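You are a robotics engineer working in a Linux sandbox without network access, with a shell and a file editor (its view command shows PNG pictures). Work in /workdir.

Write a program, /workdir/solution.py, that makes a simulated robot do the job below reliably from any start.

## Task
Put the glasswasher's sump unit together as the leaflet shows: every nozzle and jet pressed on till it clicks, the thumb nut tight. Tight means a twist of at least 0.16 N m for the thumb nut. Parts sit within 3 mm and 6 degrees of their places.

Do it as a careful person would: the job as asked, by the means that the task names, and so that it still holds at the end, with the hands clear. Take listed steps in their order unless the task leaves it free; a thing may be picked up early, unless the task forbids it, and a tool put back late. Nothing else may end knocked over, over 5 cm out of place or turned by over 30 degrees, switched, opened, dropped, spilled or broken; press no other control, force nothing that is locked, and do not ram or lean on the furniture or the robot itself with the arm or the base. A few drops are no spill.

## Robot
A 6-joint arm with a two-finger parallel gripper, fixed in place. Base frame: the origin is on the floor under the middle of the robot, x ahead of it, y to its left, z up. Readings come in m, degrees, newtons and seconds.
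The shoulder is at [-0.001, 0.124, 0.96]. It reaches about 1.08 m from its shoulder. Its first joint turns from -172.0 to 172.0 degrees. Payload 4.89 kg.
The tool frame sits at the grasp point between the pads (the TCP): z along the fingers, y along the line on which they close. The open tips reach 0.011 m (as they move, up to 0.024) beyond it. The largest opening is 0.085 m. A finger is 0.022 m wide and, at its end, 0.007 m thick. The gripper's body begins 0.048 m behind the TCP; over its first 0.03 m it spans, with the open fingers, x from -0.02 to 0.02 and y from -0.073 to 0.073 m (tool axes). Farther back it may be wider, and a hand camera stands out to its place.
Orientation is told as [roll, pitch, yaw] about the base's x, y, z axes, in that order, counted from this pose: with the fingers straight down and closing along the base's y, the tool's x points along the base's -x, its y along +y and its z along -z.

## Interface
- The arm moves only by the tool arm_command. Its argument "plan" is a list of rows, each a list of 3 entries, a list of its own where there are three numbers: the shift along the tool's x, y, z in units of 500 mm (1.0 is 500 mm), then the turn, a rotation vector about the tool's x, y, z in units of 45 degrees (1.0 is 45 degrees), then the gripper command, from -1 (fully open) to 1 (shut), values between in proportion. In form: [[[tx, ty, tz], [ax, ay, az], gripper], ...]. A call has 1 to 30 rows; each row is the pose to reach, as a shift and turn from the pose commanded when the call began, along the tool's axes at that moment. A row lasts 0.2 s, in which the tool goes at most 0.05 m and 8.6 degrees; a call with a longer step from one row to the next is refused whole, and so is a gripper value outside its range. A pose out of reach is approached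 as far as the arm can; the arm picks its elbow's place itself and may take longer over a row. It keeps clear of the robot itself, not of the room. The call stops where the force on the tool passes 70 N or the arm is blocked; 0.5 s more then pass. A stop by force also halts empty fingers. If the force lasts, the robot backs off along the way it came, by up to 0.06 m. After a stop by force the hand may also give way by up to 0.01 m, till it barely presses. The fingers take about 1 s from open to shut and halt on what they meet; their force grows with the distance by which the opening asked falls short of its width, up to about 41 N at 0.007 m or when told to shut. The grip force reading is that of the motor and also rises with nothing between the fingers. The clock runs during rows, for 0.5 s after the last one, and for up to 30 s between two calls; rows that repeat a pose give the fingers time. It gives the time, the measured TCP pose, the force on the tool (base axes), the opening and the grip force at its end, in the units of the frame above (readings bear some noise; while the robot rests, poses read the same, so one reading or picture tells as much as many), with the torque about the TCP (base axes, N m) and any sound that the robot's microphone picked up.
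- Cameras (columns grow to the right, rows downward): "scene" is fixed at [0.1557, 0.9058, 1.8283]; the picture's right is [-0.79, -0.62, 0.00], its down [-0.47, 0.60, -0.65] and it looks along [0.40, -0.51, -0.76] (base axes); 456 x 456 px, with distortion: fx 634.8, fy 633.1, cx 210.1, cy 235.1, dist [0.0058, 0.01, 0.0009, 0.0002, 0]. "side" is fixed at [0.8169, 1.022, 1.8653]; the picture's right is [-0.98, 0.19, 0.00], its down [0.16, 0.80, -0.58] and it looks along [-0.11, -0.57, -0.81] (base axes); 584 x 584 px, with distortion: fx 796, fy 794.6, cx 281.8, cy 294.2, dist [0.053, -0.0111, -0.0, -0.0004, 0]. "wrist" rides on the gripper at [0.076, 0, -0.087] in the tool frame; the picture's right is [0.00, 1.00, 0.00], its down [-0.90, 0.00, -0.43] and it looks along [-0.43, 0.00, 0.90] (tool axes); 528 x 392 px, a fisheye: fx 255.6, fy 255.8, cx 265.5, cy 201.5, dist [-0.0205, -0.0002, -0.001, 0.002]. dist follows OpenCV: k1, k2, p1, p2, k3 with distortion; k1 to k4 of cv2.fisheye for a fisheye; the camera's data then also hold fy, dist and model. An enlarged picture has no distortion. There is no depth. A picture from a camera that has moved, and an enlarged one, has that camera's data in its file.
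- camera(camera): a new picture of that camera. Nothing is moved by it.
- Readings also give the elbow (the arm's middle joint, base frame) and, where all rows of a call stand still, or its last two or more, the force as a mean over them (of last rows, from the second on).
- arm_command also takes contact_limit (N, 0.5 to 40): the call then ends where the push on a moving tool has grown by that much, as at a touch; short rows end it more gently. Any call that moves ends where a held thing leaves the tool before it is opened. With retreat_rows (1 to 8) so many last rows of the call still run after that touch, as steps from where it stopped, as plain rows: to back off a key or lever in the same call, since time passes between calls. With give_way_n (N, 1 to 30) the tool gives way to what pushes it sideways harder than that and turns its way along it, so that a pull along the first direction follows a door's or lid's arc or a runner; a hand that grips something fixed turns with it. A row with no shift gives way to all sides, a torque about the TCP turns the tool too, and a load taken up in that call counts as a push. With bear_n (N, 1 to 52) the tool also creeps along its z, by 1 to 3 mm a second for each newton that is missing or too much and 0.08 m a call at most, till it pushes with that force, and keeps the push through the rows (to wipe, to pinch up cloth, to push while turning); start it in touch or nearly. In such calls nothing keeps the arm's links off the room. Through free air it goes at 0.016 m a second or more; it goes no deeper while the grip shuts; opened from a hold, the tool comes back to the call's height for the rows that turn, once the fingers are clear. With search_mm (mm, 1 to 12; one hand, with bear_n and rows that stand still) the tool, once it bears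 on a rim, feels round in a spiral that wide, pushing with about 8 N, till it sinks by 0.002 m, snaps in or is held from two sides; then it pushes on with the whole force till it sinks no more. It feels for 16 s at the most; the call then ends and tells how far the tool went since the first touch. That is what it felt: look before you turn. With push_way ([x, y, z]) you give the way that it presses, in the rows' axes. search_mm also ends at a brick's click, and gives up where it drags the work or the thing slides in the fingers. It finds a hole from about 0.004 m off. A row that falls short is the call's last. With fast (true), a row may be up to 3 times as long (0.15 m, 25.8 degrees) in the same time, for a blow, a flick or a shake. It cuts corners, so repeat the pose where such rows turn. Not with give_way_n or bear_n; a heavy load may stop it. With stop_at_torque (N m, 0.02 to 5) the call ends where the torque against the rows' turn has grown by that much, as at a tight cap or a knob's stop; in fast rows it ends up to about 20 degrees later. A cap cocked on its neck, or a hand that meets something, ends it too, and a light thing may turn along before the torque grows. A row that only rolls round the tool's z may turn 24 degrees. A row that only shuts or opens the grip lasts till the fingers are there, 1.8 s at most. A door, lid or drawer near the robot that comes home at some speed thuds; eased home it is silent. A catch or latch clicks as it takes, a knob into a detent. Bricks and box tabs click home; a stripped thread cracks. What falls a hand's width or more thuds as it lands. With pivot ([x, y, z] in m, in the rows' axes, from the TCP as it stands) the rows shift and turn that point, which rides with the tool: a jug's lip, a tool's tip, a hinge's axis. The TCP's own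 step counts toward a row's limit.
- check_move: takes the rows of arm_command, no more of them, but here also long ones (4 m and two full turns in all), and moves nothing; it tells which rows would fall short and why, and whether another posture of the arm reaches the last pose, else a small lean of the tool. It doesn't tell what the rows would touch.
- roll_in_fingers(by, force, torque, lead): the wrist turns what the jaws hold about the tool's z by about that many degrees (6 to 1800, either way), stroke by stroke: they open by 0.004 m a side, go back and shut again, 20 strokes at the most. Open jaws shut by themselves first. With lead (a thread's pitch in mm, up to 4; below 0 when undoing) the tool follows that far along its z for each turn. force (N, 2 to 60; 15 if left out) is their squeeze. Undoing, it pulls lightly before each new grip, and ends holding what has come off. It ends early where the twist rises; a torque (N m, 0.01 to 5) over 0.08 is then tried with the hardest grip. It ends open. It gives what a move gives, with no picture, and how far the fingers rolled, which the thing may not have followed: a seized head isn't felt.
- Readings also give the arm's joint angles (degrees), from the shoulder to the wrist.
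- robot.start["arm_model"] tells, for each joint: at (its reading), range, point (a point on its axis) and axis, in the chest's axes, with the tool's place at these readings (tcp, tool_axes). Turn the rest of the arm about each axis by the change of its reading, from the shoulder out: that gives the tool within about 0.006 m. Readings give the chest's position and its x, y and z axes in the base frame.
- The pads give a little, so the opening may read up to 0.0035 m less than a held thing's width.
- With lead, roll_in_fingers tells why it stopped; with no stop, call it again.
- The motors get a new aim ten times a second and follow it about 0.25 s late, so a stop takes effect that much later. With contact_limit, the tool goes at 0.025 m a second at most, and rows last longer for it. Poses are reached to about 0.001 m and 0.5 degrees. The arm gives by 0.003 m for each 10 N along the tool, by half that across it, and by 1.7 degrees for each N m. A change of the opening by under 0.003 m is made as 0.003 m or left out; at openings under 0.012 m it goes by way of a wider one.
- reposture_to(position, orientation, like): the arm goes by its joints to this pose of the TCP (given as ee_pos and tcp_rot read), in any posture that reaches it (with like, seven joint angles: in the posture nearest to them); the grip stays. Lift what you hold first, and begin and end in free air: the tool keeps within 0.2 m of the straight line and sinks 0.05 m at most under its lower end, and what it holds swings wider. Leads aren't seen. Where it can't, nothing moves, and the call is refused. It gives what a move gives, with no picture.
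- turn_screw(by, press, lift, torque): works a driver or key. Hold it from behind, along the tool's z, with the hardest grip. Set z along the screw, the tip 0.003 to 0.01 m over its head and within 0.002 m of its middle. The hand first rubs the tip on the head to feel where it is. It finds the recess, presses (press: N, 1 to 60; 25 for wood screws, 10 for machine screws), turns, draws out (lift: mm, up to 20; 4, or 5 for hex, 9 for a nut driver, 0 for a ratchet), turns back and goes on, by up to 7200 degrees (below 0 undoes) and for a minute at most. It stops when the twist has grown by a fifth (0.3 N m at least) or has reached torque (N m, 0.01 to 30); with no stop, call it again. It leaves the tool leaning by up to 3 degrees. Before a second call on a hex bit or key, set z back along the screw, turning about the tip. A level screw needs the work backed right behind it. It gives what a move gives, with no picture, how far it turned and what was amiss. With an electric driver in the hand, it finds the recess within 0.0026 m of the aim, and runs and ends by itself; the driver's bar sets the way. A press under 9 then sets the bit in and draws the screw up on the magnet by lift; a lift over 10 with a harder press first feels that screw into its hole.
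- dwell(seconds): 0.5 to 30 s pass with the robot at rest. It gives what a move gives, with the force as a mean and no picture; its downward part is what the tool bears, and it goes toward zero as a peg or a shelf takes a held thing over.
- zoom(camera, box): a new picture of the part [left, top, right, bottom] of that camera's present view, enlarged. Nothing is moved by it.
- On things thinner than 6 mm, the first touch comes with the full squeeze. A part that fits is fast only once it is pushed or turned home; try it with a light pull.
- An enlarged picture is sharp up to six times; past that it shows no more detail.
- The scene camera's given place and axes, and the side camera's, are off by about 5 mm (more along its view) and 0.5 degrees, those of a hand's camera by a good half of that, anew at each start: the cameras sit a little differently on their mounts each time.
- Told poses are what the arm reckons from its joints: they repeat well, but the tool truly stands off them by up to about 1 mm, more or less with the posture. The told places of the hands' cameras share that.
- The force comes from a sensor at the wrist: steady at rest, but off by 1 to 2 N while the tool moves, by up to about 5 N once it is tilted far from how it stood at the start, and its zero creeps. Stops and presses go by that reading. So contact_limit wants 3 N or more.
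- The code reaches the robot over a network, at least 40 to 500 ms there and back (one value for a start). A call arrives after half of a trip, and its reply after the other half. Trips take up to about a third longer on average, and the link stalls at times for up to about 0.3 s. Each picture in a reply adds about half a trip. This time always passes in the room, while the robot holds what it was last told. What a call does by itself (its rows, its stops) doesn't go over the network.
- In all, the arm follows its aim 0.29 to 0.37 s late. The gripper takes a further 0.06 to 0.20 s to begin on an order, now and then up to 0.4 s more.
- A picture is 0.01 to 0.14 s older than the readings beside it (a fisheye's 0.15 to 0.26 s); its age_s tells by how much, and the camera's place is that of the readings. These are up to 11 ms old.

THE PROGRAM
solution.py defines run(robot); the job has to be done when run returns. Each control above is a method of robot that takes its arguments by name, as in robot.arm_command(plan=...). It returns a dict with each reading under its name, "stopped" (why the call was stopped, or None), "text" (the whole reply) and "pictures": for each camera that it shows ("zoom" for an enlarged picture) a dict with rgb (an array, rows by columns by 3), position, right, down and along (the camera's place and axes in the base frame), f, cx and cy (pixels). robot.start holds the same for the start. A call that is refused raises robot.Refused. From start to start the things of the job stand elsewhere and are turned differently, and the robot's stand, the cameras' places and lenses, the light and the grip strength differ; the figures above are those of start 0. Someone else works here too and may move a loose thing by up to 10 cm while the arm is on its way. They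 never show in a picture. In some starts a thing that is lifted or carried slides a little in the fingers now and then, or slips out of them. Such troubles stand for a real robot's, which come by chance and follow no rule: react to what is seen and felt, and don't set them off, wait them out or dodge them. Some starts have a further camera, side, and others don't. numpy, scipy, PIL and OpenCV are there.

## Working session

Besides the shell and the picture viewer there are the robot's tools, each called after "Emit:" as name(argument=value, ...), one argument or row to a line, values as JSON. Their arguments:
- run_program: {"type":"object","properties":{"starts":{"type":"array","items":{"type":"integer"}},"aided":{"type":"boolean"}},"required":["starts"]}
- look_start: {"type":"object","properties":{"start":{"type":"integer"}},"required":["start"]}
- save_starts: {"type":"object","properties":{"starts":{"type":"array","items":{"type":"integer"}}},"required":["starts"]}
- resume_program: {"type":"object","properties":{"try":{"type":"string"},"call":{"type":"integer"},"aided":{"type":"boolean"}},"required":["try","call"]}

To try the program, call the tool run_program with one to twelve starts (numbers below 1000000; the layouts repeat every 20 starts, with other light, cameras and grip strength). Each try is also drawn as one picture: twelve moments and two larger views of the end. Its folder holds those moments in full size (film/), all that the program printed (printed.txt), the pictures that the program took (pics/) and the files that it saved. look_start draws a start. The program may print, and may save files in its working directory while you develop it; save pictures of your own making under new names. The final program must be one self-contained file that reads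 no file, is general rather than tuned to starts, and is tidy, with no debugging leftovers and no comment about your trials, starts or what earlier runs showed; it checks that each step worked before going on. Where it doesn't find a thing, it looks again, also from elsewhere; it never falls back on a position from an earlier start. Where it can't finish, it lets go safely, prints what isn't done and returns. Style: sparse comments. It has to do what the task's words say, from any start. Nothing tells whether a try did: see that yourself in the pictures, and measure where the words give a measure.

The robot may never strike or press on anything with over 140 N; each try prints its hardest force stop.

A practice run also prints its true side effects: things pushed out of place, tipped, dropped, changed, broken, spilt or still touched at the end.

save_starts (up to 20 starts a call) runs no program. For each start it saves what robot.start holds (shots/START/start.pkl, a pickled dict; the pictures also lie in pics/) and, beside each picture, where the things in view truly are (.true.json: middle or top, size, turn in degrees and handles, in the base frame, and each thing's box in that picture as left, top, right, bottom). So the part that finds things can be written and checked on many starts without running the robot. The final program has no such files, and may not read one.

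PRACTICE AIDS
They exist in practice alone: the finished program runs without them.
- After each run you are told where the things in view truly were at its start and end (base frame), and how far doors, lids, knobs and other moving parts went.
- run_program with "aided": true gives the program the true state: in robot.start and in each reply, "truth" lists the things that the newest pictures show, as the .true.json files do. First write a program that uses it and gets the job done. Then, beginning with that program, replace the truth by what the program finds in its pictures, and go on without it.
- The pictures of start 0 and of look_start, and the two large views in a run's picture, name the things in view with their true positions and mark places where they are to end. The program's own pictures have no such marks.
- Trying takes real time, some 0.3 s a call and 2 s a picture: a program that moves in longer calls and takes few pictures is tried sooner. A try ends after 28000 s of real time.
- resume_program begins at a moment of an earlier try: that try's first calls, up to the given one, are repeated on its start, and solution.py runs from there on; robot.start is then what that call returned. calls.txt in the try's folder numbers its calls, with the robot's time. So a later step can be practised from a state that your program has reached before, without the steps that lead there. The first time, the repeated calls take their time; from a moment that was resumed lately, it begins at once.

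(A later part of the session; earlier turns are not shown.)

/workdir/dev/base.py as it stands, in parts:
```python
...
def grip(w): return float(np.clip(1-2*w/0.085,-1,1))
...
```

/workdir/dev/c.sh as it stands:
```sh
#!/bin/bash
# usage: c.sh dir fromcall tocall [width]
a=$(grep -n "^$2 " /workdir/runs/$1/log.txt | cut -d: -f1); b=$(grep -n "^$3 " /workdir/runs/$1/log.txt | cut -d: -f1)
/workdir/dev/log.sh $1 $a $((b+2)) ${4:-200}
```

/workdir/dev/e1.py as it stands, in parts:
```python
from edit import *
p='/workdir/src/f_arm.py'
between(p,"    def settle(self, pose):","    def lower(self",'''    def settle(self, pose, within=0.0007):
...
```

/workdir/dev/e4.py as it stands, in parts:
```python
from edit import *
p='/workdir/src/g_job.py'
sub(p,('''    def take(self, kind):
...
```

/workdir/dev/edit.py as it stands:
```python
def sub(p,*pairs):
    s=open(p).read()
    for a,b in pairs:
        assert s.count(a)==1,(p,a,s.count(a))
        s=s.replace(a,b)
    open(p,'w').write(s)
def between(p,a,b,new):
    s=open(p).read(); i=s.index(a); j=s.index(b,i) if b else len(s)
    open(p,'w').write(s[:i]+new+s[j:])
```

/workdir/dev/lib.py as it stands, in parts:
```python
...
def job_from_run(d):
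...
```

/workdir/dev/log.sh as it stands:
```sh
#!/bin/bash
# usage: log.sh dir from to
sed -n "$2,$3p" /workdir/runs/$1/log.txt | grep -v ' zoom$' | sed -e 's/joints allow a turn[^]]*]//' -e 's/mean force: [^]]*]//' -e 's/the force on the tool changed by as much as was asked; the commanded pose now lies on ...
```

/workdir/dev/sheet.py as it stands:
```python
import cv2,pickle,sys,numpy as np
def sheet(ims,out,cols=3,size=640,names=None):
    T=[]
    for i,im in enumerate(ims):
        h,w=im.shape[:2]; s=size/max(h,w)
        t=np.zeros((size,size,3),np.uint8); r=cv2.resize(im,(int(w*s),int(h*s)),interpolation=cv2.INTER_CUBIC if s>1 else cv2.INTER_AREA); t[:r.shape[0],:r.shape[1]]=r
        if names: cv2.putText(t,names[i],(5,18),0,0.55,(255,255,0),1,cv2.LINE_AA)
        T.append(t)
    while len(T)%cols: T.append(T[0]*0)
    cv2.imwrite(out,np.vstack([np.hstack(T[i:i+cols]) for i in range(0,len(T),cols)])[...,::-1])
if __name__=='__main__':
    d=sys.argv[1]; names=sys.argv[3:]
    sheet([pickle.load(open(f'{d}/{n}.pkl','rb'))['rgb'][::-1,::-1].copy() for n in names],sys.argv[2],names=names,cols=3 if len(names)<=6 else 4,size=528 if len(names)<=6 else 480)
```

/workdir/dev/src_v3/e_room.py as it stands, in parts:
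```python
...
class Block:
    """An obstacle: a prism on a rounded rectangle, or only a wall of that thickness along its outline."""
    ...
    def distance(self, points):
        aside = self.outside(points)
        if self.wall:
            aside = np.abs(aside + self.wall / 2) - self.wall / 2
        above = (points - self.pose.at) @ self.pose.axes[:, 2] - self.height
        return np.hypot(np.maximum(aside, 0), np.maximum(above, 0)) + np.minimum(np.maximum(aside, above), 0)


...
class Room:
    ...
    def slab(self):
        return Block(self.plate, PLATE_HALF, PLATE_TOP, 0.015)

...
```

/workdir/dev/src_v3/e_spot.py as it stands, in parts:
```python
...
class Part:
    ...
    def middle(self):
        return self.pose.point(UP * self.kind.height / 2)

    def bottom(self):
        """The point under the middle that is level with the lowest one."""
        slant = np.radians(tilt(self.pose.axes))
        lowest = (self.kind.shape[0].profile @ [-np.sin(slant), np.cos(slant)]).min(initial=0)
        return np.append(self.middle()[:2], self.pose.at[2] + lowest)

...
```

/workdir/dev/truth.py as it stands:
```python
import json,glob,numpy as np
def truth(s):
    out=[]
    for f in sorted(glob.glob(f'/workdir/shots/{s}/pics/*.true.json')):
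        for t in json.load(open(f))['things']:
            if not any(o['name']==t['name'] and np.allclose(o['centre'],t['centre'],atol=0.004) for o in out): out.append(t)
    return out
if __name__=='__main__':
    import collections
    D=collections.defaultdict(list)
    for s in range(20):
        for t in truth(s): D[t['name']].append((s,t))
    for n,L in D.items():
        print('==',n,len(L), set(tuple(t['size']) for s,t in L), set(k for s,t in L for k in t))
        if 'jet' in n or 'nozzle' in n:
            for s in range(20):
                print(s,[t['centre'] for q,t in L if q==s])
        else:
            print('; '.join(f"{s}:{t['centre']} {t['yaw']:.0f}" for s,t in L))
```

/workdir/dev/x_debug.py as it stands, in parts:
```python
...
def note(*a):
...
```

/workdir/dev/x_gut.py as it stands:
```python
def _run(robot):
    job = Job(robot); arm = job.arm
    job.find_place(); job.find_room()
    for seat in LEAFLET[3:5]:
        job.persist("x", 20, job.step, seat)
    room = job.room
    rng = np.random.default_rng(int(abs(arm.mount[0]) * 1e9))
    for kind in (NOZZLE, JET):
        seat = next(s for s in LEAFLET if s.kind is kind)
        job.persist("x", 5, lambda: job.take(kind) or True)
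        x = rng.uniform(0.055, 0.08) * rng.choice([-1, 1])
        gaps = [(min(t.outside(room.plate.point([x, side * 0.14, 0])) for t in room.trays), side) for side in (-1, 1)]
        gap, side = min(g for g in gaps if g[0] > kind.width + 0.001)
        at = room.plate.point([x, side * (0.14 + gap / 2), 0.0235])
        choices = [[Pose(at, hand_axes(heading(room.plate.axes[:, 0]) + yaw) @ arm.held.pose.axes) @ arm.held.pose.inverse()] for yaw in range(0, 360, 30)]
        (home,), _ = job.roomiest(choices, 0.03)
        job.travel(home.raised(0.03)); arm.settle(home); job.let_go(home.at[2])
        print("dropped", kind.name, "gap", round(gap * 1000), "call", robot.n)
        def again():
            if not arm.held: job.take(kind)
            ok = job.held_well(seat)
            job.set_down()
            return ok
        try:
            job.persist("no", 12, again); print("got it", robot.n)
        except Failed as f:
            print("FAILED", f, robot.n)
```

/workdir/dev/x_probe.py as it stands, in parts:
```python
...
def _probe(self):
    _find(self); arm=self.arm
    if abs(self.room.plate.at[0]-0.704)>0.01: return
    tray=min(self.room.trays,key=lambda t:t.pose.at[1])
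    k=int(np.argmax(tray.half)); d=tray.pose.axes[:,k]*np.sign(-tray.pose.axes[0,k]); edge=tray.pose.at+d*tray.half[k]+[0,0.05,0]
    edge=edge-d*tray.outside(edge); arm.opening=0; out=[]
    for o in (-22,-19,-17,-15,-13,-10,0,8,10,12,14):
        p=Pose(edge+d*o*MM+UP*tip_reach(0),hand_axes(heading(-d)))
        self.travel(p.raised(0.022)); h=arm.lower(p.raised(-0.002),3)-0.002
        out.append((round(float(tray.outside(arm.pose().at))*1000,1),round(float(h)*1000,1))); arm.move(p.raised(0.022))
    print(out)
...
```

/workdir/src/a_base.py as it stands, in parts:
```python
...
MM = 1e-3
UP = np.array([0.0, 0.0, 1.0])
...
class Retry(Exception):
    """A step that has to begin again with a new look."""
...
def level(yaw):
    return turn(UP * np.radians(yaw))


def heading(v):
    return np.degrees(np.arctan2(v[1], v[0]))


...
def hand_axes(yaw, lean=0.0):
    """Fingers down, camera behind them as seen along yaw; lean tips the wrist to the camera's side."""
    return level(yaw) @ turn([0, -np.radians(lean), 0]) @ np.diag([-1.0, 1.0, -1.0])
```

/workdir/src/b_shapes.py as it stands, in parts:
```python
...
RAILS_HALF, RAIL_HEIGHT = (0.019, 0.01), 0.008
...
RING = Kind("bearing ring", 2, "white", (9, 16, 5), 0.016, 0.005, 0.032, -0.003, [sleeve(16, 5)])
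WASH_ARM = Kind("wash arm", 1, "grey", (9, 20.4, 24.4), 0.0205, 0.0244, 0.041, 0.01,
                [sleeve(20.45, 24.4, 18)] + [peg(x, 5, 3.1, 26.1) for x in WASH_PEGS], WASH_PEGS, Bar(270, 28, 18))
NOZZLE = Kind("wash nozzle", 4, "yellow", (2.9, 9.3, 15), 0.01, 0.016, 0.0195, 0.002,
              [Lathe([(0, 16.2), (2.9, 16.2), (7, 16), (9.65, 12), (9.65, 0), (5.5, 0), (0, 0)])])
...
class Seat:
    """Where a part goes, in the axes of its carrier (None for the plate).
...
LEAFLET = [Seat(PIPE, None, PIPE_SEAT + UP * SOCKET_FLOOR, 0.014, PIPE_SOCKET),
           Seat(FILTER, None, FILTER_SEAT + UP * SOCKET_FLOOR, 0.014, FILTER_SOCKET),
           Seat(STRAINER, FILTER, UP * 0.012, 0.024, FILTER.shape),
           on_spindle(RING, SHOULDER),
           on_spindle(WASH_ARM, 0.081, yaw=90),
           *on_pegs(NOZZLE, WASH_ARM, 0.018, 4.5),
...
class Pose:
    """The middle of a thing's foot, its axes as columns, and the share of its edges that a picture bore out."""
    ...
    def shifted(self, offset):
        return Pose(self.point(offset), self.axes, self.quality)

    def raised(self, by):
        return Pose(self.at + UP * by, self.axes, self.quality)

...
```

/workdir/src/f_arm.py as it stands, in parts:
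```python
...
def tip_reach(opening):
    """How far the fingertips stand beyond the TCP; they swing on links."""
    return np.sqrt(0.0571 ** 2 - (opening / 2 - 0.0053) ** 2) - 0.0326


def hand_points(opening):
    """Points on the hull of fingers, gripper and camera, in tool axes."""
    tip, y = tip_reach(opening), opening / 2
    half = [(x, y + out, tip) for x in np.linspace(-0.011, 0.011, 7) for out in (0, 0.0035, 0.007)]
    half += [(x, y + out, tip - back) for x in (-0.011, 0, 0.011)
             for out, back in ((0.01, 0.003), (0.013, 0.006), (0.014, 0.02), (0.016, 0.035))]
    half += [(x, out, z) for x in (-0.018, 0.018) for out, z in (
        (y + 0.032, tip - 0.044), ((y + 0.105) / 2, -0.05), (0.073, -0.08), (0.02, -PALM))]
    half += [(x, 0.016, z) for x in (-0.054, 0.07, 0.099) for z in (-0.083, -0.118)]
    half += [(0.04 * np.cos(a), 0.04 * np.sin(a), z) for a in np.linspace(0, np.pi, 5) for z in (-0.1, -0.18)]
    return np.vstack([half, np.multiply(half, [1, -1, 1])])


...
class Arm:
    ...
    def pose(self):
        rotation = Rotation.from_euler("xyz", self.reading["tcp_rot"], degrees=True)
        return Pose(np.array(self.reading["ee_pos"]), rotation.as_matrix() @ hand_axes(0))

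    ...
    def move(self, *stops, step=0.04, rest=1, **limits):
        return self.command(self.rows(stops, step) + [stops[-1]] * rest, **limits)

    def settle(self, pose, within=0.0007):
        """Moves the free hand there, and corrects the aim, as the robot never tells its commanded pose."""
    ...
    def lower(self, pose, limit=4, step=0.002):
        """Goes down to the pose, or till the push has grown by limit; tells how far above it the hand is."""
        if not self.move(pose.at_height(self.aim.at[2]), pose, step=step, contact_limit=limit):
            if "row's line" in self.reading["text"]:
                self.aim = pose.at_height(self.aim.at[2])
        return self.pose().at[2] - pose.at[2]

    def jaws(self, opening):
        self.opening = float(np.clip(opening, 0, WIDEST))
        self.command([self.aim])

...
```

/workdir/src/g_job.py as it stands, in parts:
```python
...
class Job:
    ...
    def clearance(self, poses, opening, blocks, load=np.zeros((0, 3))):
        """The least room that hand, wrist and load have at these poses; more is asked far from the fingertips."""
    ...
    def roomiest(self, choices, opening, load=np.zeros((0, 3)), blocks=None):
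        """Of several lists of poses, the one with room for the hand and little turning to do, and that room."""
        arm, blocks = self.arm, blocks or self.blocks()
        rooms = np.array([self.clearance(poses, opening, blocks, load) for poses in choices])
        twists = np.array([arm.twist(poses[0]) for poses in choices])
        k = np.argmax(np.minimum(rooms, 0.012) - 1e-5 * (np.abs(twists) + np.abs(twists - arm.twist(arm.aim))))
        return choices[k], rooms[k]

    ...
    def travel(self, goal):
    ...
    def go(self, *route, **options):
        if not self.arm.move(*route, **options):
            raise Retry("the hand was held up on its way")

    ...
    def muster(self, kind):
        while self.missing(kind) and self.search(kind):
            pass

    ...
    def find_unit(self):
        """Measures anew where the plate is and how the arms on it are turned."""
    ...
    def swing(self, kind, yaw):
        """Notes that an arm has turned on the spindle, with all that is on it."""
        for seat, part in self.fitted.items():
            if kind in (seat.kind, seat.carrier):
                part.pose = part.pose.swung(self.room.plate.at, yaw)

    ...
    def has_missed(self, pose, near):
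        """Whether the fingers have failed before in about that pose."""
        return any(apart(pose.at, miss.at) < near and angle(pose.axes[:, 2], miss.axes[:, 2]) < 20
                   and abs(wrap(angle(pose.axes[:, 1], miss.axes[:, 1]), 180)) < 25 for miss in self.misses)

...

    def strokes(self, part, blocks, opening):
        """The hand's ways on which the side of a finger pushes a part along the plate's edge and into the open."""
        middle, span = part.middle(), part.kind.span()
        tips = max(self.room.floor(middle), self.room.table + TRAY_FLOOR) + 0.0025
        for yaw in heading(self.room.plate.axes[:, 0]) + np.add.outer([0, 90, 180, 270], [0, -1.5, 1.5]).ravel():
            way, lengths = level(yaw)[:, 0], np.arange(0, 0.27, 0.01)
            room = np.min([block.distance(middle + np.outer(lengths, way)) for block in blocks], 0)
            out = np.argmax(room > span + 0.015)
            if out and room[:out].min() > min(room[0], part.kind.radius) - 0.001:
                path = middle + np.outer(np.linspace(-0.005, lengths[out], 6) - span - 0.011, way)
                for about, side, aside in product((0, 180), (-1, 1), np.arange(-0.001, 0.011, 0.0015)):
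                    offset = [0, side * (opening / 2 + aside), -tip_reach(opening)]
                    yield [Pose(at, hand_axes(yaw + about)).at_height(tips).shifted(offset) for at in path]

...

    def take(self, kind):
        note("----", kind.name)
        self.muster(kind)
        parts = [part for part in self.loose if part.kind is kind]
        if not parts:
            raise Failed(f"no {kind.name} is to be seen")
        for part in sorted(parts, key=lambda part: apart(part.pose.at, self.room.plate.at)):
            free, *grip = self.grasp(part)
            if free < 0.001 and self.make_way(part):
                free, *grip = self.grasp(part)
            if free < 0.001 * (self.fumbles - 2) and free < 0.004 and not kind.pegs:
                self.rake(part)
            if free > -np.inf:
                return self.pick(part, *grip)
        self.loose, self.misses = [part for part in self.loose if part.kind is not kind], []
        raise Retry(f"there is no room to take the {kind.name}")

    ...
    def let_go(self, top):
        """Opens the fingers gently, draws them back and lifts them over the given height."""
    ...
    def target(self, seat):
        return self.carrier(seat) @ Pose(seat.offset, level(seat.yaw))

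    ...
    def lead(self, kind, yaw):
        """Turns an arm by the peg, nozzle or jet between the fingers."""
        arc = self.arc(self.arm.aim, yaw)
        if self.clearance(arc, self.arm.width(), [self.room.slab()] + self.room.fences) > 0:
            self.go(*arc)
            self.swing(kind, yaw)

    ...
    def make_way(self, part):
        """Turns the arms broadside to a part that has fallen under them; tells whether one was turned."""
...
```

```bash
cd /workdir; for s in 61 62 51; do echo == $s; awk '/^[0-9]/{c=$1} /^# (rake|scan|grasp|seen|other|RETRY|----|still|held|settle)/{if(c>66)print c, $0}' runs/040_start$s/log.txt | cut -c1-130 | sed 's/, / /g'| head -${N:-42}; done
```

```text
== 61
69 # ---- wash nozzle
69 # grasp 0 [0.0 0.0 26.0] 20.7
71 # seen q=0.78 at=[552.6 24.4 720.2] d=[-1.6 -0.7 0.0] r=[0.0 -0.0 -0.0]
74 # settle 1 0.6
79 # settle 0 0.6
82 # ---- wash nozzle
85 # scan wash nozzle 1.79 q=0.97 at=[781.7 291.0 720.5] d=[-0.0 -0.0 -7.7] r=[0.2 -0.6 -0.0]
85 # grasp
93 # grasp
93 # rake 0 0
93 # grasp 0 [-0.0 -0.0 26.0] 18.5
95 # seen q=0.85 at=[548.4 -153.3 720.2] d=[-1.7 -0.4 0.0] r=[0.0 -0.0 0.0]
97 # settle 0 0.3
106 # ---- rinse jet
106 # grasp 0 [0.0 -0.0 26.0] 41.2
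108 # seen q=0.88 at=[533.7 -14.3 720.2] d=[-1.5 -1.1 0.0] r=[0.0 -0.0 -0.0]
110 # settle 0 0.2
118 # settle 3 0.2
121 # ---- rinse jet
124 # scan rinse jet 1.52 q=0.86 at=[745.4 286.7 736.0] d=[-0.1 -0.5 7.8] r=[-0.0 -175.2 1.8]
124 # grasp
124 # rake 0 0
124 # grasp 10 [4.0 0.0 28.0] 8.7
126 # seen q=0.81 at=[917.9 -246.5 720.3] d=[-2.3 -2.0 0.1] r=[0.0 -0.0 -0.0]
130 # settle 3 0.5
139 # ---- rinse jet
142 # scan rinse jet 1.69 q=0.89 at=[661.8 -110.2 734.7] d=[0.7 -0.9 0.5] r=[-2.4 -1.9 0.0]
142 # grasp
142 # rake 0 0
142 # grasp 0 [-0.0 -0.0 26.0] 38.4
144 # other q=0.50 at=[665.9 -108.6 734.0] d=[3.8 2.8 -0.7] r=[121.7 20.6 -112.5]
144 # seen q=0.50 at=[665.9 -108.6 734.0] d=[4.1 1.6 -0.7] r=[121.7 20.6 -112.5]
144 # RETRY the rinse jet doesn't lie as it seemed
145 # ---- rinse jet
145 # grasp
145 # rake 0 0
145 # grasp 33 [-3.0 0.0 26.0] 33.1
147 # other q=0.57 at=[649.5 -120.3 731.0] d=[-14.6 -14.0 -3.0] r=[-69.5 -26.2 163.7]
147 # seen q=0.57 at=[649.5 -120.3 731.0] d=[-16.4 -11.7 -3.0] r=[-69.5 -26.2 163.7]
147 # RETRY the rinse jet doesn't lie as it seemed
148 # ---- rinse jet
148 # grasp
== 62
69 # ---- wash nozzle
69 # grasp 0 [0.0 -0.0 26.0] 20.8
71 # seen q=0.82 at=[421.7 64.0 719.8] d=[-0.4 -0.1 0.1] r=[0.0 0.0 0.0]
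74 # settle 1 0.5
80 # settle 1 0.5
83 # ---- wash nozzle
86 # scan wash nozzle 1.77 q=0.82 at=[654.2 184.3 736.5] d=[-0.7 0.0 8.7] r=[0.0 177.5 0.2]
86 # grasp
94 # grasp
94 # rake 0 0
94 # grasp 0 [-0.0 0.0 26.0] 30.4
96 # seen q=0.94 at=[390.0 -59.5 719.8] d=[-0.2 -0.8 0.1] r=[-0.0 0.0 0.0]
98 # settle 0 0.5
107 # ---- rinse jet
107 # grasp 0 [-0.0 -0.0 26.0] 34.2
109 # seen q=0.83 at=[391.8 -128.8 719.8] d=[-0.0 -0.9 0.0] r=[0.0 -0.0 0.0]
112 # settle 1 0.7
117 # settle 0 0.4
120 # ---- rinse jet
123 # scan rinse jet 1.76 q=0.98 at=[629.4 186.6 719.8] d=[0.3 0.3 -7.9] r=[0.6 -0.3 0.0]
123 # grasp
123 # rake 0 0
123 # grasp 10 [-2.0 -0.0 34.0] 3.5
125 # seen q=0.86 at=[439.0 -224.5 725.8] d=[-0.3 0.1 0.0] r=[0.0 -0.0 -0.0]
128 # settle 1 0.3
137 # ---- rinse jet
140 # scan rinse jet 1.72 q=0.97 at=[510.0 -213.9 733.9] d=[0.2 -0.1 0.1] r=[-0.1 0.1 -0.0]
140 # grasp
140 # rake 0 0
140 # grasp 0 [-0.0 -0.0 26.0] 40.0
142 # other q=0.53 at=[512.0 -218.8 733.3] d=[1.4 -4.1 -0.6] r=[-90.9 57.9 84.8]
142 # seen q=0.53 at=[512.0 -218.8 733.3] d=[2.0 -4.9 -0.6] r=[-90.9 57.9 84.8]
142 # RETRY the rinse jet doesn't lie as it seemed
143 # ---- rinse jet
143 # grasp
143 # rake 0 0
143 # grasp 33 [-3.0 0.0 26.0] 17.4
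145 # other q=0.43 at=[500.3 -211.1 733.1] d=[-12.8 5.7 -0.3] r=[2.3 -1.0 -86.4]
145 # seen q=0.31 at=[513.1 -216.7 733.3] d=[1.1 2.0 0.0] r=[0.0 0.0 0.0]
145 # RETRY the rinse jet isn't where it was
146 # ---- rinse jet
149 # scan rinse jet 1.50 q=0.94 at=[510.0 -213.8 733.9] d=[-0.7 0.8 0.2] r=[0.4 1.2 -0.0]
== 51
73 # ---- wash nozzle
73 # grasp 0 [0.0 -0.0 26.0] 35.6
75 # seen q=0.84 at=[429.8 -89.9 719.4] d=[0.1 0.0 0.1] r=[0.0 0.0 -0.0]
78 # settle 1 0.3
83 # settle 0 0.4
86 # ---- wash nozzle
89 # scan wash nozzle 1.70 q=0.89 at=[570.3 -30.6 719.6] d=[-0.5 0.2 -7.7] r=[0.2 -1.2 0.0]
89 # grasp
97 # grasp
97 # rake 0 0
97 # grasp 10 [4.0 0.0 28.0] 26.1
100 # seen q=0.78 at=[840.8 -230.4 719.4] d=[1.0 0.4 0.1] r=[-0.0 0.0 0.0]
101 # settle 0 0.3
110 # ---- wash nozzle
113 # scan wash nozzle 1.83 q=0.99 at=[556.4 -109.7 725.5] d=[-0.3 -0.5 -7.8] r=[0.4 -0.1 0.0]
113 # grasp
113 # rake 0 0
113 # grasp 0 [0.0 0.0 26.0] 39.9
115 # seen q=0.72 at=[556.5 -109.9 725.6] d=[0.1 -0.2 0.1] r=[-0.0 -0.0 -0.0]
117 # settle 0 0.4
126 # ---- rinse jet
126 # grasp 0 [-0.0 0.0 26.0] 21.3
128 # seen q=0.83 at=[481.7 -8.6 719.3] d=[0.6 -0.1 0.0] r=[0.0 0.0 0.0]
130 # settle 0 0.3
135 # settle 0 0.6
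138 # ---- rinse jet
141 # scan rinse jet 1.67 q=0.93 at=[709.1 -32.4 719.4] d=[0.3 0.3 -7.9] r=[-0.8 0.5 0.0]
141 # grasp
151 # grasp
151 # rake 0 0
151 # grasp 0 [0.0 -0.0 26.0] 38.7
153 # seen q=0.91 at=[431.9 39.6 719.4] d=[0.6 0.0 0.0] r=[-0.0 0.0 -0.0]
155 # settle 0 0.4
```

```bash
cd /workdir/dev; cat > t_rake.py <<'E'
from lib import *
import time
r,job=job_from_run('040_start61')
job.loose=[p for p in job.loose if p.kind is not WASH_ARM]
job.rails = [Block(Pose(part.pose.at, job.place.axes).raised(-RAIL_HEIGHT), RAILS_HALF, RAIL_HEIGHT) for part in job.loose if part.kind is RING]
job.fitted[LEAFLET[4]]=Part(WASH_ARM,job.target(LEAFLET[4])); job.swing(WASH_ARM,50)
part=Part(NOZZLE,Pose(np.array([781.7,291,720.5])*MM,np.eye(3)))
blocks=job.blocks()
print([round(float(b.distance(part.middle()))*1000,1) for b in blocks])
for opening in (0.025,0.045,0.065):
    t=time.time(); S=list(job.strokes(part,blocks,opening)); print(opening,len(S))
    if S:
        s,room=job.roomiest(S,opening,blocks=blocks); print(room,s[0].at,s[-1].at,time.time()-t,[round(job.clearance(s,opening,[b])*1000,1) for b in blocks])
E
python3 t_rake.py | sed 's/np.float64//g'
```

```text
[117.2, 249.4, 153.9, 163.9, 166.9, 11.3, 10.1, 330.0, 683.0, 160.1, 51.4, 56.0, 118.2, 118.5, 53.0, 57.2, 429.8, 361.2, 223.6, 507.8, 340.0, 591.3, 649.2, 490.7, 637.0, 641.4, 435.3, 384.1, 545.7, 151.4, 154.3]
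0.025 96
-0.0009546716237227547 [0.7523 0.309  0.7527] [0.8872 0.3135 0.7527] 0.38192009925842285 [(63.7), (183.2), (83.2), (66.0), (54.3), (4.8), (-1.0), (243.1), (451.5), (43.8), (4.9), (4.7), (52.4), (61.1), (0.6), (-0.6), (299.4), (241.7), (134.9), (344.6), (242.0), (433.7), (466.5), (334.4), (458.9), (480.3), (291.8), (265.6), (395.3), (73.5), (66.3)]
0.045 96
-0.007499999999901454 [0.8098 0.3134 0.7505] [0.5849 0.3061 0.7505] 0.2585115432739258 [(14.2), (170.3), (79.2), (63.5), (51.6), (-2.7), (-1.2), (239.6), (444.5), (117.9), (-2.5), (-2.5), (41.5), (50.6), (-7.2), (-7.5), (299.6), (247.8), (35.6), (348.7), (206.4), (450.7), (440.5), (302.0), (447.9), (483.0), (297.1), (221.2), (413.7), (69.9), (2.2)]
0.065 96
-0.0012140813854064764 [0.8091 0.3339 0.7463] [0.5842 0.3266 0.7463] 0.2576169967651367 [(18.4), (180.1), (97.1), (59.2), (47.3), (7.8), (-1.0), (246.3), (463.7), (118.4), (2.7), (3.3), (23.4), (30.6), (-0.9), (-1.2), (311.1), (256.4), (41.0), (362.0), (208.7), (462.8), (454.8), (312.9), (462.1), (497.4), (308.3), (226.4), (424.9), (90.3), (14.4)]
```

```bash
cd /workdir/dev; cat > e5.py <<'E'
from edit import *
p='/workdir/src/g_job.py'
between(p,"    def strokes(self","    def take(self",'''    def strokes(self, part, blocks, height):
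        """The hand's ways on which a corner of the shut fingers pushes a part along the plate and into the open."""
        middle, span, lengths = part.middle(), part.kind.span(), np.arange(0, 0.27, 0.01)
        for yaw in heading(self.room.plate.axes[:, 0]) + np.add.outer([0, 90, 180, 270], [0, -1, 1]).ravel():
            way, across, _ = level(yaw).T
            room = np.min([block.distance(middle + np.outer(lengths, way)) for block in blocks], 0)
            out = np.argmax(room > span + 0.015)
            if out and room[:out].min() > min(room[0], part.kind.radius) - 0.001:
                path = middle + np.outer(np.linspace(-0.008, lengths[out], 6) - span - 0.008, way)
                for about, lean, aside in product((-90, 90), (-54, -36, 36), np.arange(-3, 4, 1.5) * MM):
                    hand = Pose(across * aside, hand_axes(yaw + about, lean))
                    hand = hand.shifted([-0.011 * np.sign(lean), 0, -tip_reach(0)])
                    yield [Pose(hand.at + [x, y, height], hand.axes) for x, y, _ in path]

    def rake(self, part):
        """Pushes a part out of a cramped spot, if there is a way to."""
        arm, blocks, top = self.arm, self.blocks(part), 2 * part.middle()[2] - part.bottom()[2]
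        for depth in (0.009, 0.007, 0.005, 0.003):
            choices = [way for way in self.strokes(part, blocks, top - depth) if not self.has_missed(way[0], 0.001)]
            stroke, room = self.roomiest(choices, 0, blocks=blocks) if choices else (None, 0)
            note("rake", room, depth)
            if room > 0.002:
                arm.opening = 0
                self.travel(stroke[0].raised(0.04))
                arm.settle(stroke[0].raised(0.015))
                self.misses.append(stroke[0])
                short = arm.lower(stroke[0].raised(-0.001))
                arm.move(stroke[0].raised(short), stroke[-1].raised(short), step=0.005, contact_limit=10)
                self.loose.remove(part)
                self.last_seen = part.middle() + arm.aim.at - stroke[0].at
                raise Retry(f"the {part.kind.name} had to be pushed out of a cramped spot")

''')
sub('/workdir/src/f_arm.py',('''for out, back in ((0.01, 0.003), (0.013, 0.006), (0.014, 0.02), (0.016, 0.035))]''','''for out, back in np.array([(10, 3), (13, 6), (13, 9), (13, 12), (14, 16), (14, 20), (16, 35)]) * MM]'''))
E
python3 e5.py; python3 - <<'E'
s=open('t_rake.py').read()
s=s.replace("for opening in (0.025,0.045,0.065):","opening=0\nfor depth in (9,7,5,3):").replace("job.strokes(part,blocks,opening)","job.strokes(part,blocks,0.7365-depth*MM)")
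open('t_rake.py','w').write(s)
E
python3 t_rake.py | sed 's/np.float64//g' | cut -c1-230; cd ..;  dev/build.sh dev/x_debug.py dev/x_gut.py
```

```text
[117.2, 249.4, 153.9, 163.9, 166.9, 11.3, 10.1, 330.0, 683.0, 160.1, 51.4, 56.0, 118.2, 118.5, 53.0, 57.2, 429.8, 361.2, 223.6, 507.8, 340.0, 591.3, 649.2, 490.7, 637.0, 641.4, 435.3, 384.1, 545.7, 151.4, 154.3]
0 90
0.0008889009126931413 [0.753  0.2852 0.7536] [0.891  0.2873 0.7536] 0.31623077392578125 [(29.4), (126.9), (24.9), (14.4), (11.4), (1.5), (0.9), (151.9), (303.0), (20.8), (32.0), (32.4), (93.1), (100.3), (26.2), (27.3), (170.5), (1
0 90
0.0013588869663577288 [0.8101 0.3051 0.7527] [0.5822 0.2976 0.7527] 0.28737854957580566 [(25.5), (202.9), (120.9), (121.0), (118.8), (2.2), (1.4), (311.4), (637.0), (82.3), (16.4), (15.5), (1.6), (8.6), (9.3), (13.2), (415.2), (34
0 90
0.002957129428250748 [0.8101 0.3051 0.7547] [0.5822 0.2976 0.7547] 0.30907320976257324 [(25.5), (202.9), (120.9), (121.9), (119.6), (3.0), (3.0), (311.5), (637.0), (83.5), (18.1), (17.2), (3.6), (10.5), (11.1), (14.6), (415.2), (3
0 90
0.00444976230346808 [0.753  0.2852 0.7596] [0.891  0.2873 0.7596] 0.2929832935333252 [(34.2), (129.7), (28.7), (18.5), (13.8), (4.4), (4.7), (157.8), (303.0), (24.5), (33.7), (34.1), (93.1), (100.5), (27.2), (28.2), (175.7), (137.
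```

```bash
cd /workdir/dev; python3 - <<'E'
from edit import *
sub('/workdir/src/g_job.py',("            if room > 0.002:\n                arm.opening = 0","            if room > 0.0012:\n                arm.opening = 0"))
sub('x_gut.py',('''        def again():
''','''        for p in [p for p in job.loose if p.kind is kind]:
            job.loose.remove(p); job.fitted[Seat(kind, None, np.zeros(3), 0, [])] = p
        def again():
'''),('''            print("FAILED", f, robot.n)
''','''            print("FAILED", f, robot.n)
        job.muster(kind)
'''))
E
cd ..; dev/build.sh dev/x_debug.py dev/x_gut.py
cat > dev/n.sh <<'E'
#!/bin/bash
# usage: n.sh dir from to [pattern]
awk -v a=$2 -v b=$3 -v p="^# (${4:-rake|scan|grasp|seen|other|RETRY|----|set down})" '/^[0-9]/{c=$1} $0~p{if(c>=a&&c<=b)print c, $0}' /workdir/runs/$1/log.txt | sed 's/, / /g;s/ # / /' | cut -c1-130
E
chmod +x dev/n.sh
```

```text
(no output)
```

Emit:
run_program(
  starts=[61,62],
)

```text
start 61: the program ran to its end; ended at 419 s after 184 calls; force stops 0; side effects: none; picture: runs/041_start61/film.png
truly, at the start (base frame, m): sump plate middle [0.704, 0.136, 0.799], turned -88.0 degrees; fine filter middle [0.825, -0.094, 0.744], turned -90.0 degrees; scrap strainer middle [0.825, -0.168, 0.746], turned -90.0 degrees; overflow pipe middle [0.819, -0.232, 0.751], turned -90.0 degrees; bearing ring middle [0.821, 0.35, 0.736], turned -89.0 degrees; wash arm middle [0.733, 0.482, 0.739], turned -179.0 degrees; spacer bush middle [0.552, 0.225, 0.728], turned -87.0 degrees; rinse arm middle [0.734, 0.415, 0.737], turned -179.0 degrees; bearing ring middle [0.746, 0.349, 0.736], turned -89.0 degrees; wash nozzle middle [0.547, -0.154, 0.728], turned 168.0 degrees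; wash nozzle middle [0.552, 0.024, 0.728], turned -147.0 degrees; wash nozzle middle [0.547, -0.328, 0.728], turned -59.0 degrees; wash nozzle middle [0.918, -0.295, 0.728], turned -159.0 degrees; rinse jet middle [0.604, -0.331, 0.728], turned 2.0 degrees; rinse jet middle [0.815, -0.358, 0.728], turned 174.0 degrees; rinse jet middle [0.533, -0.015, 0.728], turned -177.0 degrees
truly, at the end (base frame, m): sump plate middle [0.704, 0.136, 0.799], turned -88.0 degrees; fine filter middle [0.825, -0.094, 0.744], turned -90.0 degrees; scrap strainer middle [0.825, -0.168, 0.746], turned -90.0 degrees; overflow pipe middle [0.819, -0.232, 0.751], turned -90.0 degrees; bearing ring middle [0.821, 0.351, 0.736], turned -89.0 degrees; wash arm middle [0.705, 0.137, 0.813], turned 42.0 degrees; spacer bush middle [0.552, 0.225, 0.728], turned -87.0 degrees; rinse arm middle [0.734, 0.415, 0.737], turned -179.0 degrees; bearing ring middle [0.705, 0.136, 0.797], turned -98.0 degrees; wash nozzle middle [0.547, -0.154, 0.728], turned 168.0 degrees; wash nozzle middle [0.661, -0.112, 0.734], turned -144.0 degrees; wash nozzle middle [0.547, -0.328, 0.728], turned -59.0 degrees; wash nozzle middle [0.918, -0.295, 0.728], turned -159.0 degrees; rinse jet middle [0.604, -0.331, 0.728], turned 2.0 degrees; rinse jet middle [0.815, -0.358, 0.728], turned 174.0 degrees; rinse jet middle [0.641, -0.192, 0.734], turned -173.0 degrees
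Trying again: the hand was held up on its way
Trying again: the wash arm slipped out of the fingers
dropped wash nozzle gap 22 call 97
Trying again: the wash nozzle had to be pushed out of a cramped spot
Trying again: the wash nozzle doesn't lie as it seemed
got it 132
dropped rinse jet gap 23 call 147
Trying again: the rinse jet had to be pushed out of a cramped spot
got it 181

start 62: the program ran to its end; ended at 451 s after 188 calls; force stops 0; side effects: none; picture: runs/041_start62/film.png
truly, at the start (base frame, m): sump plate middle [0.567, 0.034, 0.799], turned -90.0 degrees; fine filter middle [0.675, -0.194, 0.744], turned -90.0 degrees; scrap strainer middle [0.382, -0.293, 0.74], turned -103.0 degrees; overflow pipe middle [0.651, -0.43, 0.745], turned 73.0 degrees; bearing ring middle [0.65, 0.243, 0.736], turned -91.0 degrees; wash arm middle [0.567, 0.379, 0.739], turned 179.0 degrees; spacer bush middle [0.391, 0.006, 0.728], turned -146.0 degrees; rinse arm middle [0.566, 0.311, 0.737], turned 179.0 degrees; bearing ring middle [0.575, 0.244, 0.736], turned -91.0 degrees; wash nozzle middle [0.44, -0.183, 0.734], turned 124.0 degrees; wash nozzle middle [0.581, -0.421, 0.728], turned -37.0 degrees; wash nozzle middle [0.421, 0.064, 0.728], turned -93.0 degrees; wash nozzle middle [0.389, -0.059, 0.728], turned -23.0 degrees; rinse jet middle [0.439, -0.224, 0.734], turned -51.0 degrees; rinse jet middle [0.391, -0.128, 0.728], turned 103.0 degrees; rinse jet middle [0.489, -0.436, 0.728], turned -84.0 degrees
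truly, at the end (base frame, m): sump plate middle [0.567, 0.034, 0.799], turned -90.0 degrees; fine filter middle [0.675, -0.194, 0.744], turned -90.0 degrees; scrap strainer middle [0.382, -0.293, 0.74], turned -103.0 degrees; overflow pipe middle [0.651, -0.43, 0.745], turned 73.0 degrees; bearing ring middle [0.65, 0.244, 0.736], turned -91.0 degrees; wash arm middle [0.566, 0.034, 0.813], turned 140.0 degrees; spacer bush middle [0.391, 0.006, 0.728], turned -146.0 degrees; rinse arm middle [0.566, 0.312, 0.737], turned 179.0 degrees; bearing ring middle [0.566, 0.034, 0.797], turned -110.0 degrees; wash nozzle middle [0.44, -0.183, 0.734], turned 125.0 degrees; wash nozzle middle [0.581, -0.421, 0.728], turned -37.0 degrees; wash nozzle middle [0.528, -0.212, 0.734], turned -153.0 degrees; wash nozzle middle [0.389, -0.059, 0.728], turned -23.0 degrees; rinse jet middle [0.439, -0.224, 0.734], turned -51.0 degrees; rinse jet middle [0.488, -0.272, 0.734], turned -35.0 degrees; rinse jet middle [0.489, -0.436, 0.728], turned -84.0 degrees
dropped wash nozzle gap 23 call 84
Trying again: the wash arm isn't turned as it was
Trying again: the wash arm isn't turned as it was
Trying again: the wash nozzle had to be pushed out of a cramped spot
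got it 134
dropped rinse jet gap 21 call 149
Trying again: the rinse jet had to be pushed out of a cramped spot
got it 185
```

```bash
cd /workdir; dev/c.sh 041_start62 87 108 200 | cut -c1-170; dev/c.sh 041_start61 48 66 260
```

```text
# scan wash nozzle 1.88 q=0.97 at=[502.2 185.7 720.1] d=[-0.1 0.3 -7.7] r=[0.4 -0.7 0.0]
# grasp
88 mv 18 t=178 [567.7 -80.5 877.6] [-0.1 0.1 -89.8] F [0.1 -0.3 0.7] M [0.05 0.02 0.01] w=34.3 | 
89 mv 16 lim=3 t=182 [568.5 -81.4 847.6] [-0.1 0.1 -89.8] F [0.4 -0.4 0.2] M [0.07 0.06 0.0] w=34.3 | 
90 mv 1 t=184 [568.5 -81.4 847.7] [-0.1 0.1 -89.8] F [0.4 -0.7 0.6] M [0.09 0.05 -0.01] w=0.0 |  
91 mv 1 t=186 [568.4 -81.4 847.8] [-0.1 0.1 -89.8] F [0.6 -0.6 0.2] M [0.1 0.09 0.0] w=3.9 |  
92 mv 1 t=187 [568.5 -81.4 847.9] [-0.1 0.1 -89.8] F [0.4 -0.5 0.4] M [0.08 0.06 0.0] w=12.1 |  
93 mv 2 t=189 [568.5 -81.4 877.6] [0.0 0.1 -89.8] F [0.0 -0.9 0.2] M [0.13 0.01 -0.01] w=12.1 | 
94 mv 18 t=193 [603.5 34.9 1052.3] [0.1 -0.1 0.4] F [0.0 0.0 0.2] M [-0.01 0.0 0.0] w=12.1 | 
# post q=0.76 at=[568.2 33.9 719.8] d=[0.6 -0.0 -0.0] r=[-0.0 -0.0 -0.0]
# post q=0.70 at=[567.1 33.9 719.8] d=[-0.5 -0.0 -0.0] r=[0.0 -0.0 0.0]
# post q=0.48 at=[567.9 21.3 719.8] d=[0.3 -12.6 0.0] r=[0.0 0.0 0.0]
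# plate q=0.00 at=[567.6 33.6 719.8] d=[0.1 -0.3 0.0] r=[0.0 0.0 -0.4]
# swing q=0.65 at=[565.7 33.9 800.8] d=[-1.8 0.0 0.0] r=[0.0 0.0 4.0]
# RETRY the wash arm isn't turned as it was
96 mv 4 t=196 [603.5 34.7 1082.3] [0.1 -0.1 0.3] F [0.3 -0.4 -0.2] M [0.06 0.03 -0.01] w=12.1 | 
# ---- wash nozzle
# grasp
97 mv 21 t=203 [576.5 -80.7 877.3] [-0.1 0.1 -85.6] F [0.3 -0.3 0.7] M [0.04 0.05 0.01] w=33.9 | 
98 mv 16 lim=3 t=207 [576.6 -80.9 847.2] [-0.1 0.1 -85.6] F [0.0 -0.5 0.6] M [0.06 0.0 0.0] w=33.9 | 
99 mv 1 t=208 [576.6 -80.9 847.4] [0.0 0.1 -85.6] F [0.0 -0.4 0.9] M [0.04 -0.01 0.0] w=0.0 |   stopped in row 1: the held thing left the tool; the commanded pose is now 
100 mv 1 t=210 [576.6 -80.9 847.4] [0.0 0.1 -85.7] F [0.2 -0.3 0.7] M [0.04 0.04 0.0] w=3.9 |  
101 mv 1 t=212 [576.6 -80.9 847.5] [0.0 0.1 -85.7] F [0.2 -0.5 0.7] M [0.08 0.03 0.0] w=12.1 |  
102 mv 2 t=213 [576.4 -81.0 877.2] [0.0 0.1 -85.7] F [0.3 0.1 -0.4] M [-0.01 0.03 -0.01] w=12.1 | 
103 mv 18 t=218 [603.9 34.5 1052.3] [-0.1 -0.2 0.4] F [-0.1 -0.7 -0.1] M [0.1 -0.02 0.01] w=12.1 | 
# post q=0.74 at=[568.0 33.8 719.8] d=[0.5 -0.1 -0.0] r=[-0.0 -0.0 -0.0]
# post q=0.68 at=[567.2 33.6 719.8] d=[-0.3 -0.2 -0.0] r=[0.0 -0.0 -0.0]
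# post q=0.73 at=[567.8 33.2 719.8] d=[0.3 -0.7 -0.0] r=[-0.0 -0.0 -0.0]
# plate q=0.00 at=[567.7 33.4 719.8] d=[0.2 -0.5 0.0] r=[0.0 0.0 -0.3]
# swing q=0.70 at=[567.0 34.0 800.8] d=[-0.5 0.1 0.0] r=[0.0 0.0 3.4]
# RETRY the wash arm isn't turned as it was
105 mv 4 t=220 [603.7 34.5 1082.5] [-0.1 -0.2 0.3] F [0.4 -0.1 0.1] M [0.01 0.05 0.0] w=12.1 | 
# ---- wash nozzle
# grasp
106 mv 21 t=227 [583.4 -79.6 877.5] [-0.3 -0.1 -82.3] F [0.1 -0.5 0.3] M [0.06 0.01 0.0] w=33.9 | 
107 mv 16 lim=3 t=231 [583.1 -80.2 846.8] [-0.2 -0.1 -82.3] F [0.0 -0.4 0.2] M [0.06 0.0 0.0] w=33.9 | 
108 mv 1 t=233 [583.1 -80.2 846.8] [-0.3 -0.1 -82.3] F [0.0 -0.2 0.3] M [0.02 0.01 0.0] w=10.1 |  
109 mv 30 t=240 [524.7 -72.8 847.4] [0.2 0.0 -112.1] F [0.1 -1.5 0.0] M [0.04 0.07 -0.01] w=10.1 | 
110 mv 29 t=246 [479.8 -40.3 847.4] [0.1 -0.1 -139.9] F [0.6 -0.6 0.1] M [0.13 0.08 0.01] w=10.1 | 
# inspect bearing ring q=0.57 at=[705.5 137.8 796.0] d=[0.3 0.8 -0.1] r=[0.3 -0.4 -0.0]
# ---- wash arm
# grasp 0 [-0.0 -0.0 32.0] 9.3
49 mv 17 t=92 [733.1 484.7 802.6] [-0.3 0.1 1.3] F [0.1 -0.5 0.7] M [0.07 0.02 0.0] w=54.7 | 
# seen q=0.81 at=[733.4 482.8 726.3] d=[-0.1 -1.6 0.2] r=[0.0 -0.0 -0.2]
51 mv 5 t=94 [733.0 483.3 778.0] [-0.3 0.1 1.3] F [0.3 -0.7 1.1] M [0.08 0.05 0.01] w=54.7 | 
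# settle 0 0.6
52 mv 7 lim=4 t=96 [732.8 482.8 758.7] [-0.3 0.1 1.3] F [0.2 -0.2 0.8] M [0.02 0.02 0.02] w=54.7 | 
53 mv 1 t=99 [732.8 482.8 758.9] [-0.2 0.0 1.6] F [0.4 -0.5 1.1] M [0.05 -0.07 -0.02] w=40.7 |  
54 mv 3 t=100 [732.9 483.0 797.9] [-0.3 0.1 1.6] F [-0.1 -0.3 -0.9] M [0.04 -0.03 -0.01] w=40.7 | 
# room 12.6
55 mv 17 t=102 [732.7 483.0 919.7] [-0.1 -0.2 1.6] F [0.2 -0.3 0.4] M [0.04 0.02 0.01] w=7.6 |  stopped in row 4: the held thing left the tool; the commanded pose is now the measured one
# RETRY the hand was held up on its way
56 mv 4 t=103 [732.4 482.8 949.9] [-0.1 -0.2 1.6] F [0.0 -0.7 0.5] M [0.1 -0.01 -0.01] w=0.0 | 
# RETRY the wash arm slipped out of the fingers
57 mv 4 t=105 [732.4 482.6 979.5] [-0.1 -0.2 1.6] F [0.1 -0.5 0.0] M [0.06 0.02 -0.02] w=0.0 | 
58 mv 14 t=108 [632.7 161.5 940.9] [-0.1 -0.1 -18.4] F [0.3 -0.8 0.9] M [0.11 0.04 -0.01] w=85.1 | 
# inspect wash arm q=0.24 at=[706.5 138.8 815.0] d=[1.3 1.7 14.0] r=[0.3 0.3 0.0]
60 mv 11 t=112 [669.4 70.1 940.0] [0.0 -0.1 61.7] F [0.0 -0.6 0.8] M [0.09 0.01 0.0] w=85.1 | 
# inspect wash arm q=0.24 at=[704.1 135.7 845.1] d=[-1.1 -1.3 44.0] r=[2.1 0.1 0.0]
62 mv 17 t=117 [665.6 202.1 940.3] [-0.2 0.1 -58.2] F [0.2 -1.1 0.7] M [0.17 0.03 0.0] w=85.1 | 
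# inspect wash arm q=0.25 at=[703.4 137.9 843.1] d=[-1.8 0.9 42.0] r=[-0.1 1.3 0.0]
# ---- wash arm
64 mv 11 t=121 [791.2 469.2 991.7] [-0.1 0.1 -2.0] F [0.4 -0.3 0.9] M [0.04 0.06 0.0] w=85.1 | 
# scan wash arm 1.79 q=1.01 at=[735.0 479.5 727.5] d=[-0.4 -0.3 -10.7] r=[-0.4 0.2 178.8]
# grasp 0 [-0.0 -0.0 32.0] 7.2
```

```bash
cd /workdir/dev; python3 - <<'E'
from edit import *
p='/workdir/src/g_job.py'
between(p,"    def lead(self","    def make_way(",'''    def lead(self, kind, yaw):
        """Turns an arm whose bar, nozzle or jet is between the fingers."""
        arc = self.arc(self.arm.aim, yaw)
        if self.clearance(arc, self.arm.width(), [self.room.slab()] + self.room.fences) > 0:
            self.go(*arc)
            self.swing(kind, yaw)

    def turn_arm(self, kind, yaw):
        """Takes an arm's bar at an outer peg and turns it."""
        arm, width = self.arm, kind.bar.width
        arm.opening = width + 0.02
        grips = [self.target(seat) @ Pose(UP * (tip_reach(width) - 0.008), hand_axes(way))
                 for seat in LEAFLET if seat.carrier is kind and abs(seat.offset[0]) > 0.1 for way in (0, 180)]
        others = [block for seat, part in self.fitted.items() if kind not in (seat.kind, seat.carrier)
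                  for block in part.blocks()] + self.room.fences
        (grip, *_), _ = self.roomiest([self.arc(grip, yaw) for grip in grips], arm.opening, blocks=others)
        self.travel(grip.raised(0.04))
        if arm.lower(grip, 3, 0.004) < 0.002:
            arm.jaws(0)
        caught = abs(arm.width() - width) < 0.003
        if caught:
            self.lead(kind, yaw)
        self.let_go(grip.at[2])
        if not caught:
            self.find_unit()
            raise Retry(f"the {kind.name} isn't turned as it was")

''')
E
cd ..; dev/build.sh dev/x_debug.py; cat dev/sum.py
```

```text
import sys,re,glob
for d in sorted(sum((glob.glob(f'/workdir/runs/{a}*') for a in sys.argv[1:]),[])):
    L=open(d+'/log.txt').read().splitlines(); out=[]; c=0; cur=''; empty=False; lo={}; e=[]
    for l in L:
        if l[0]!='#':
            c=l.split()[0]
            if 'thud' in l or 'pop' in l or 'crack' in l: out.append(f"{c}:{re.search(r'heard: \S+',l)[0]}")
            continue
        t=l.split()[1]; q=re.search(r'q=(\S+)',l); q=q and float(q[1])
        if t=='----': cur=l.split()[-1]
        elif t in('EMPTY','END'): empty=t=='EMPTY'
        elif empty:
            if q and q>0.3: e.append(f"{l.split()[3]}{q}")
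        elif t in('RETRY','askew','depth','nut'): out.append(f"{c}:{l[2:].replace('RETRY the ','!')}")
        elif t=='set': out.append(f"{c}:set({cur}{l[10:]})")
        elif t=='clicked' and l.split()[2]=='0': out.append(f'{c}:noclick')
        elif t=='left' and float(l.split()[2])>11.5: out.append(f'{c}:left{l.split()[2]}')
        elif t in('seen','held','seat','inspect','final'):
            v=[eval(x) for x in re.findall(r'\[[^]]*\]',l)]
            if t=='inspect' and (q<0.34 or q>0.5): continue
            if q<0.48 or t=='held' and (max(map(abs,v[1]))>1.6 or max(map(abs,v[2]))>3) or t in('inspect','final') and max(map(abs,v[1]))>(2 if t=='final' or cur not in('jet','nozzle') else 4): out.append(f"{c}:{t}({cur} {q} {v[1]}"+(f" {v[2]})" if t=='held' else ')'))
    import collections; n=collections.Counter(); o2=[]
    for o in out:
        k=re.sub(r'[-\d. \[\],]+','',o); n[k]+=1
        if n[k]<=(4 if 'set(' in k else 2): o2.append(o)
    out=o2+[f'({k} x{v})' for k,v in n.items() if v>(4 if 'set(' in k else 2)]
    print('==',d.split('/')[-1],'; '.join(out).replace(', ',' '),'| EMPTY:'*bool(e),*e)
```

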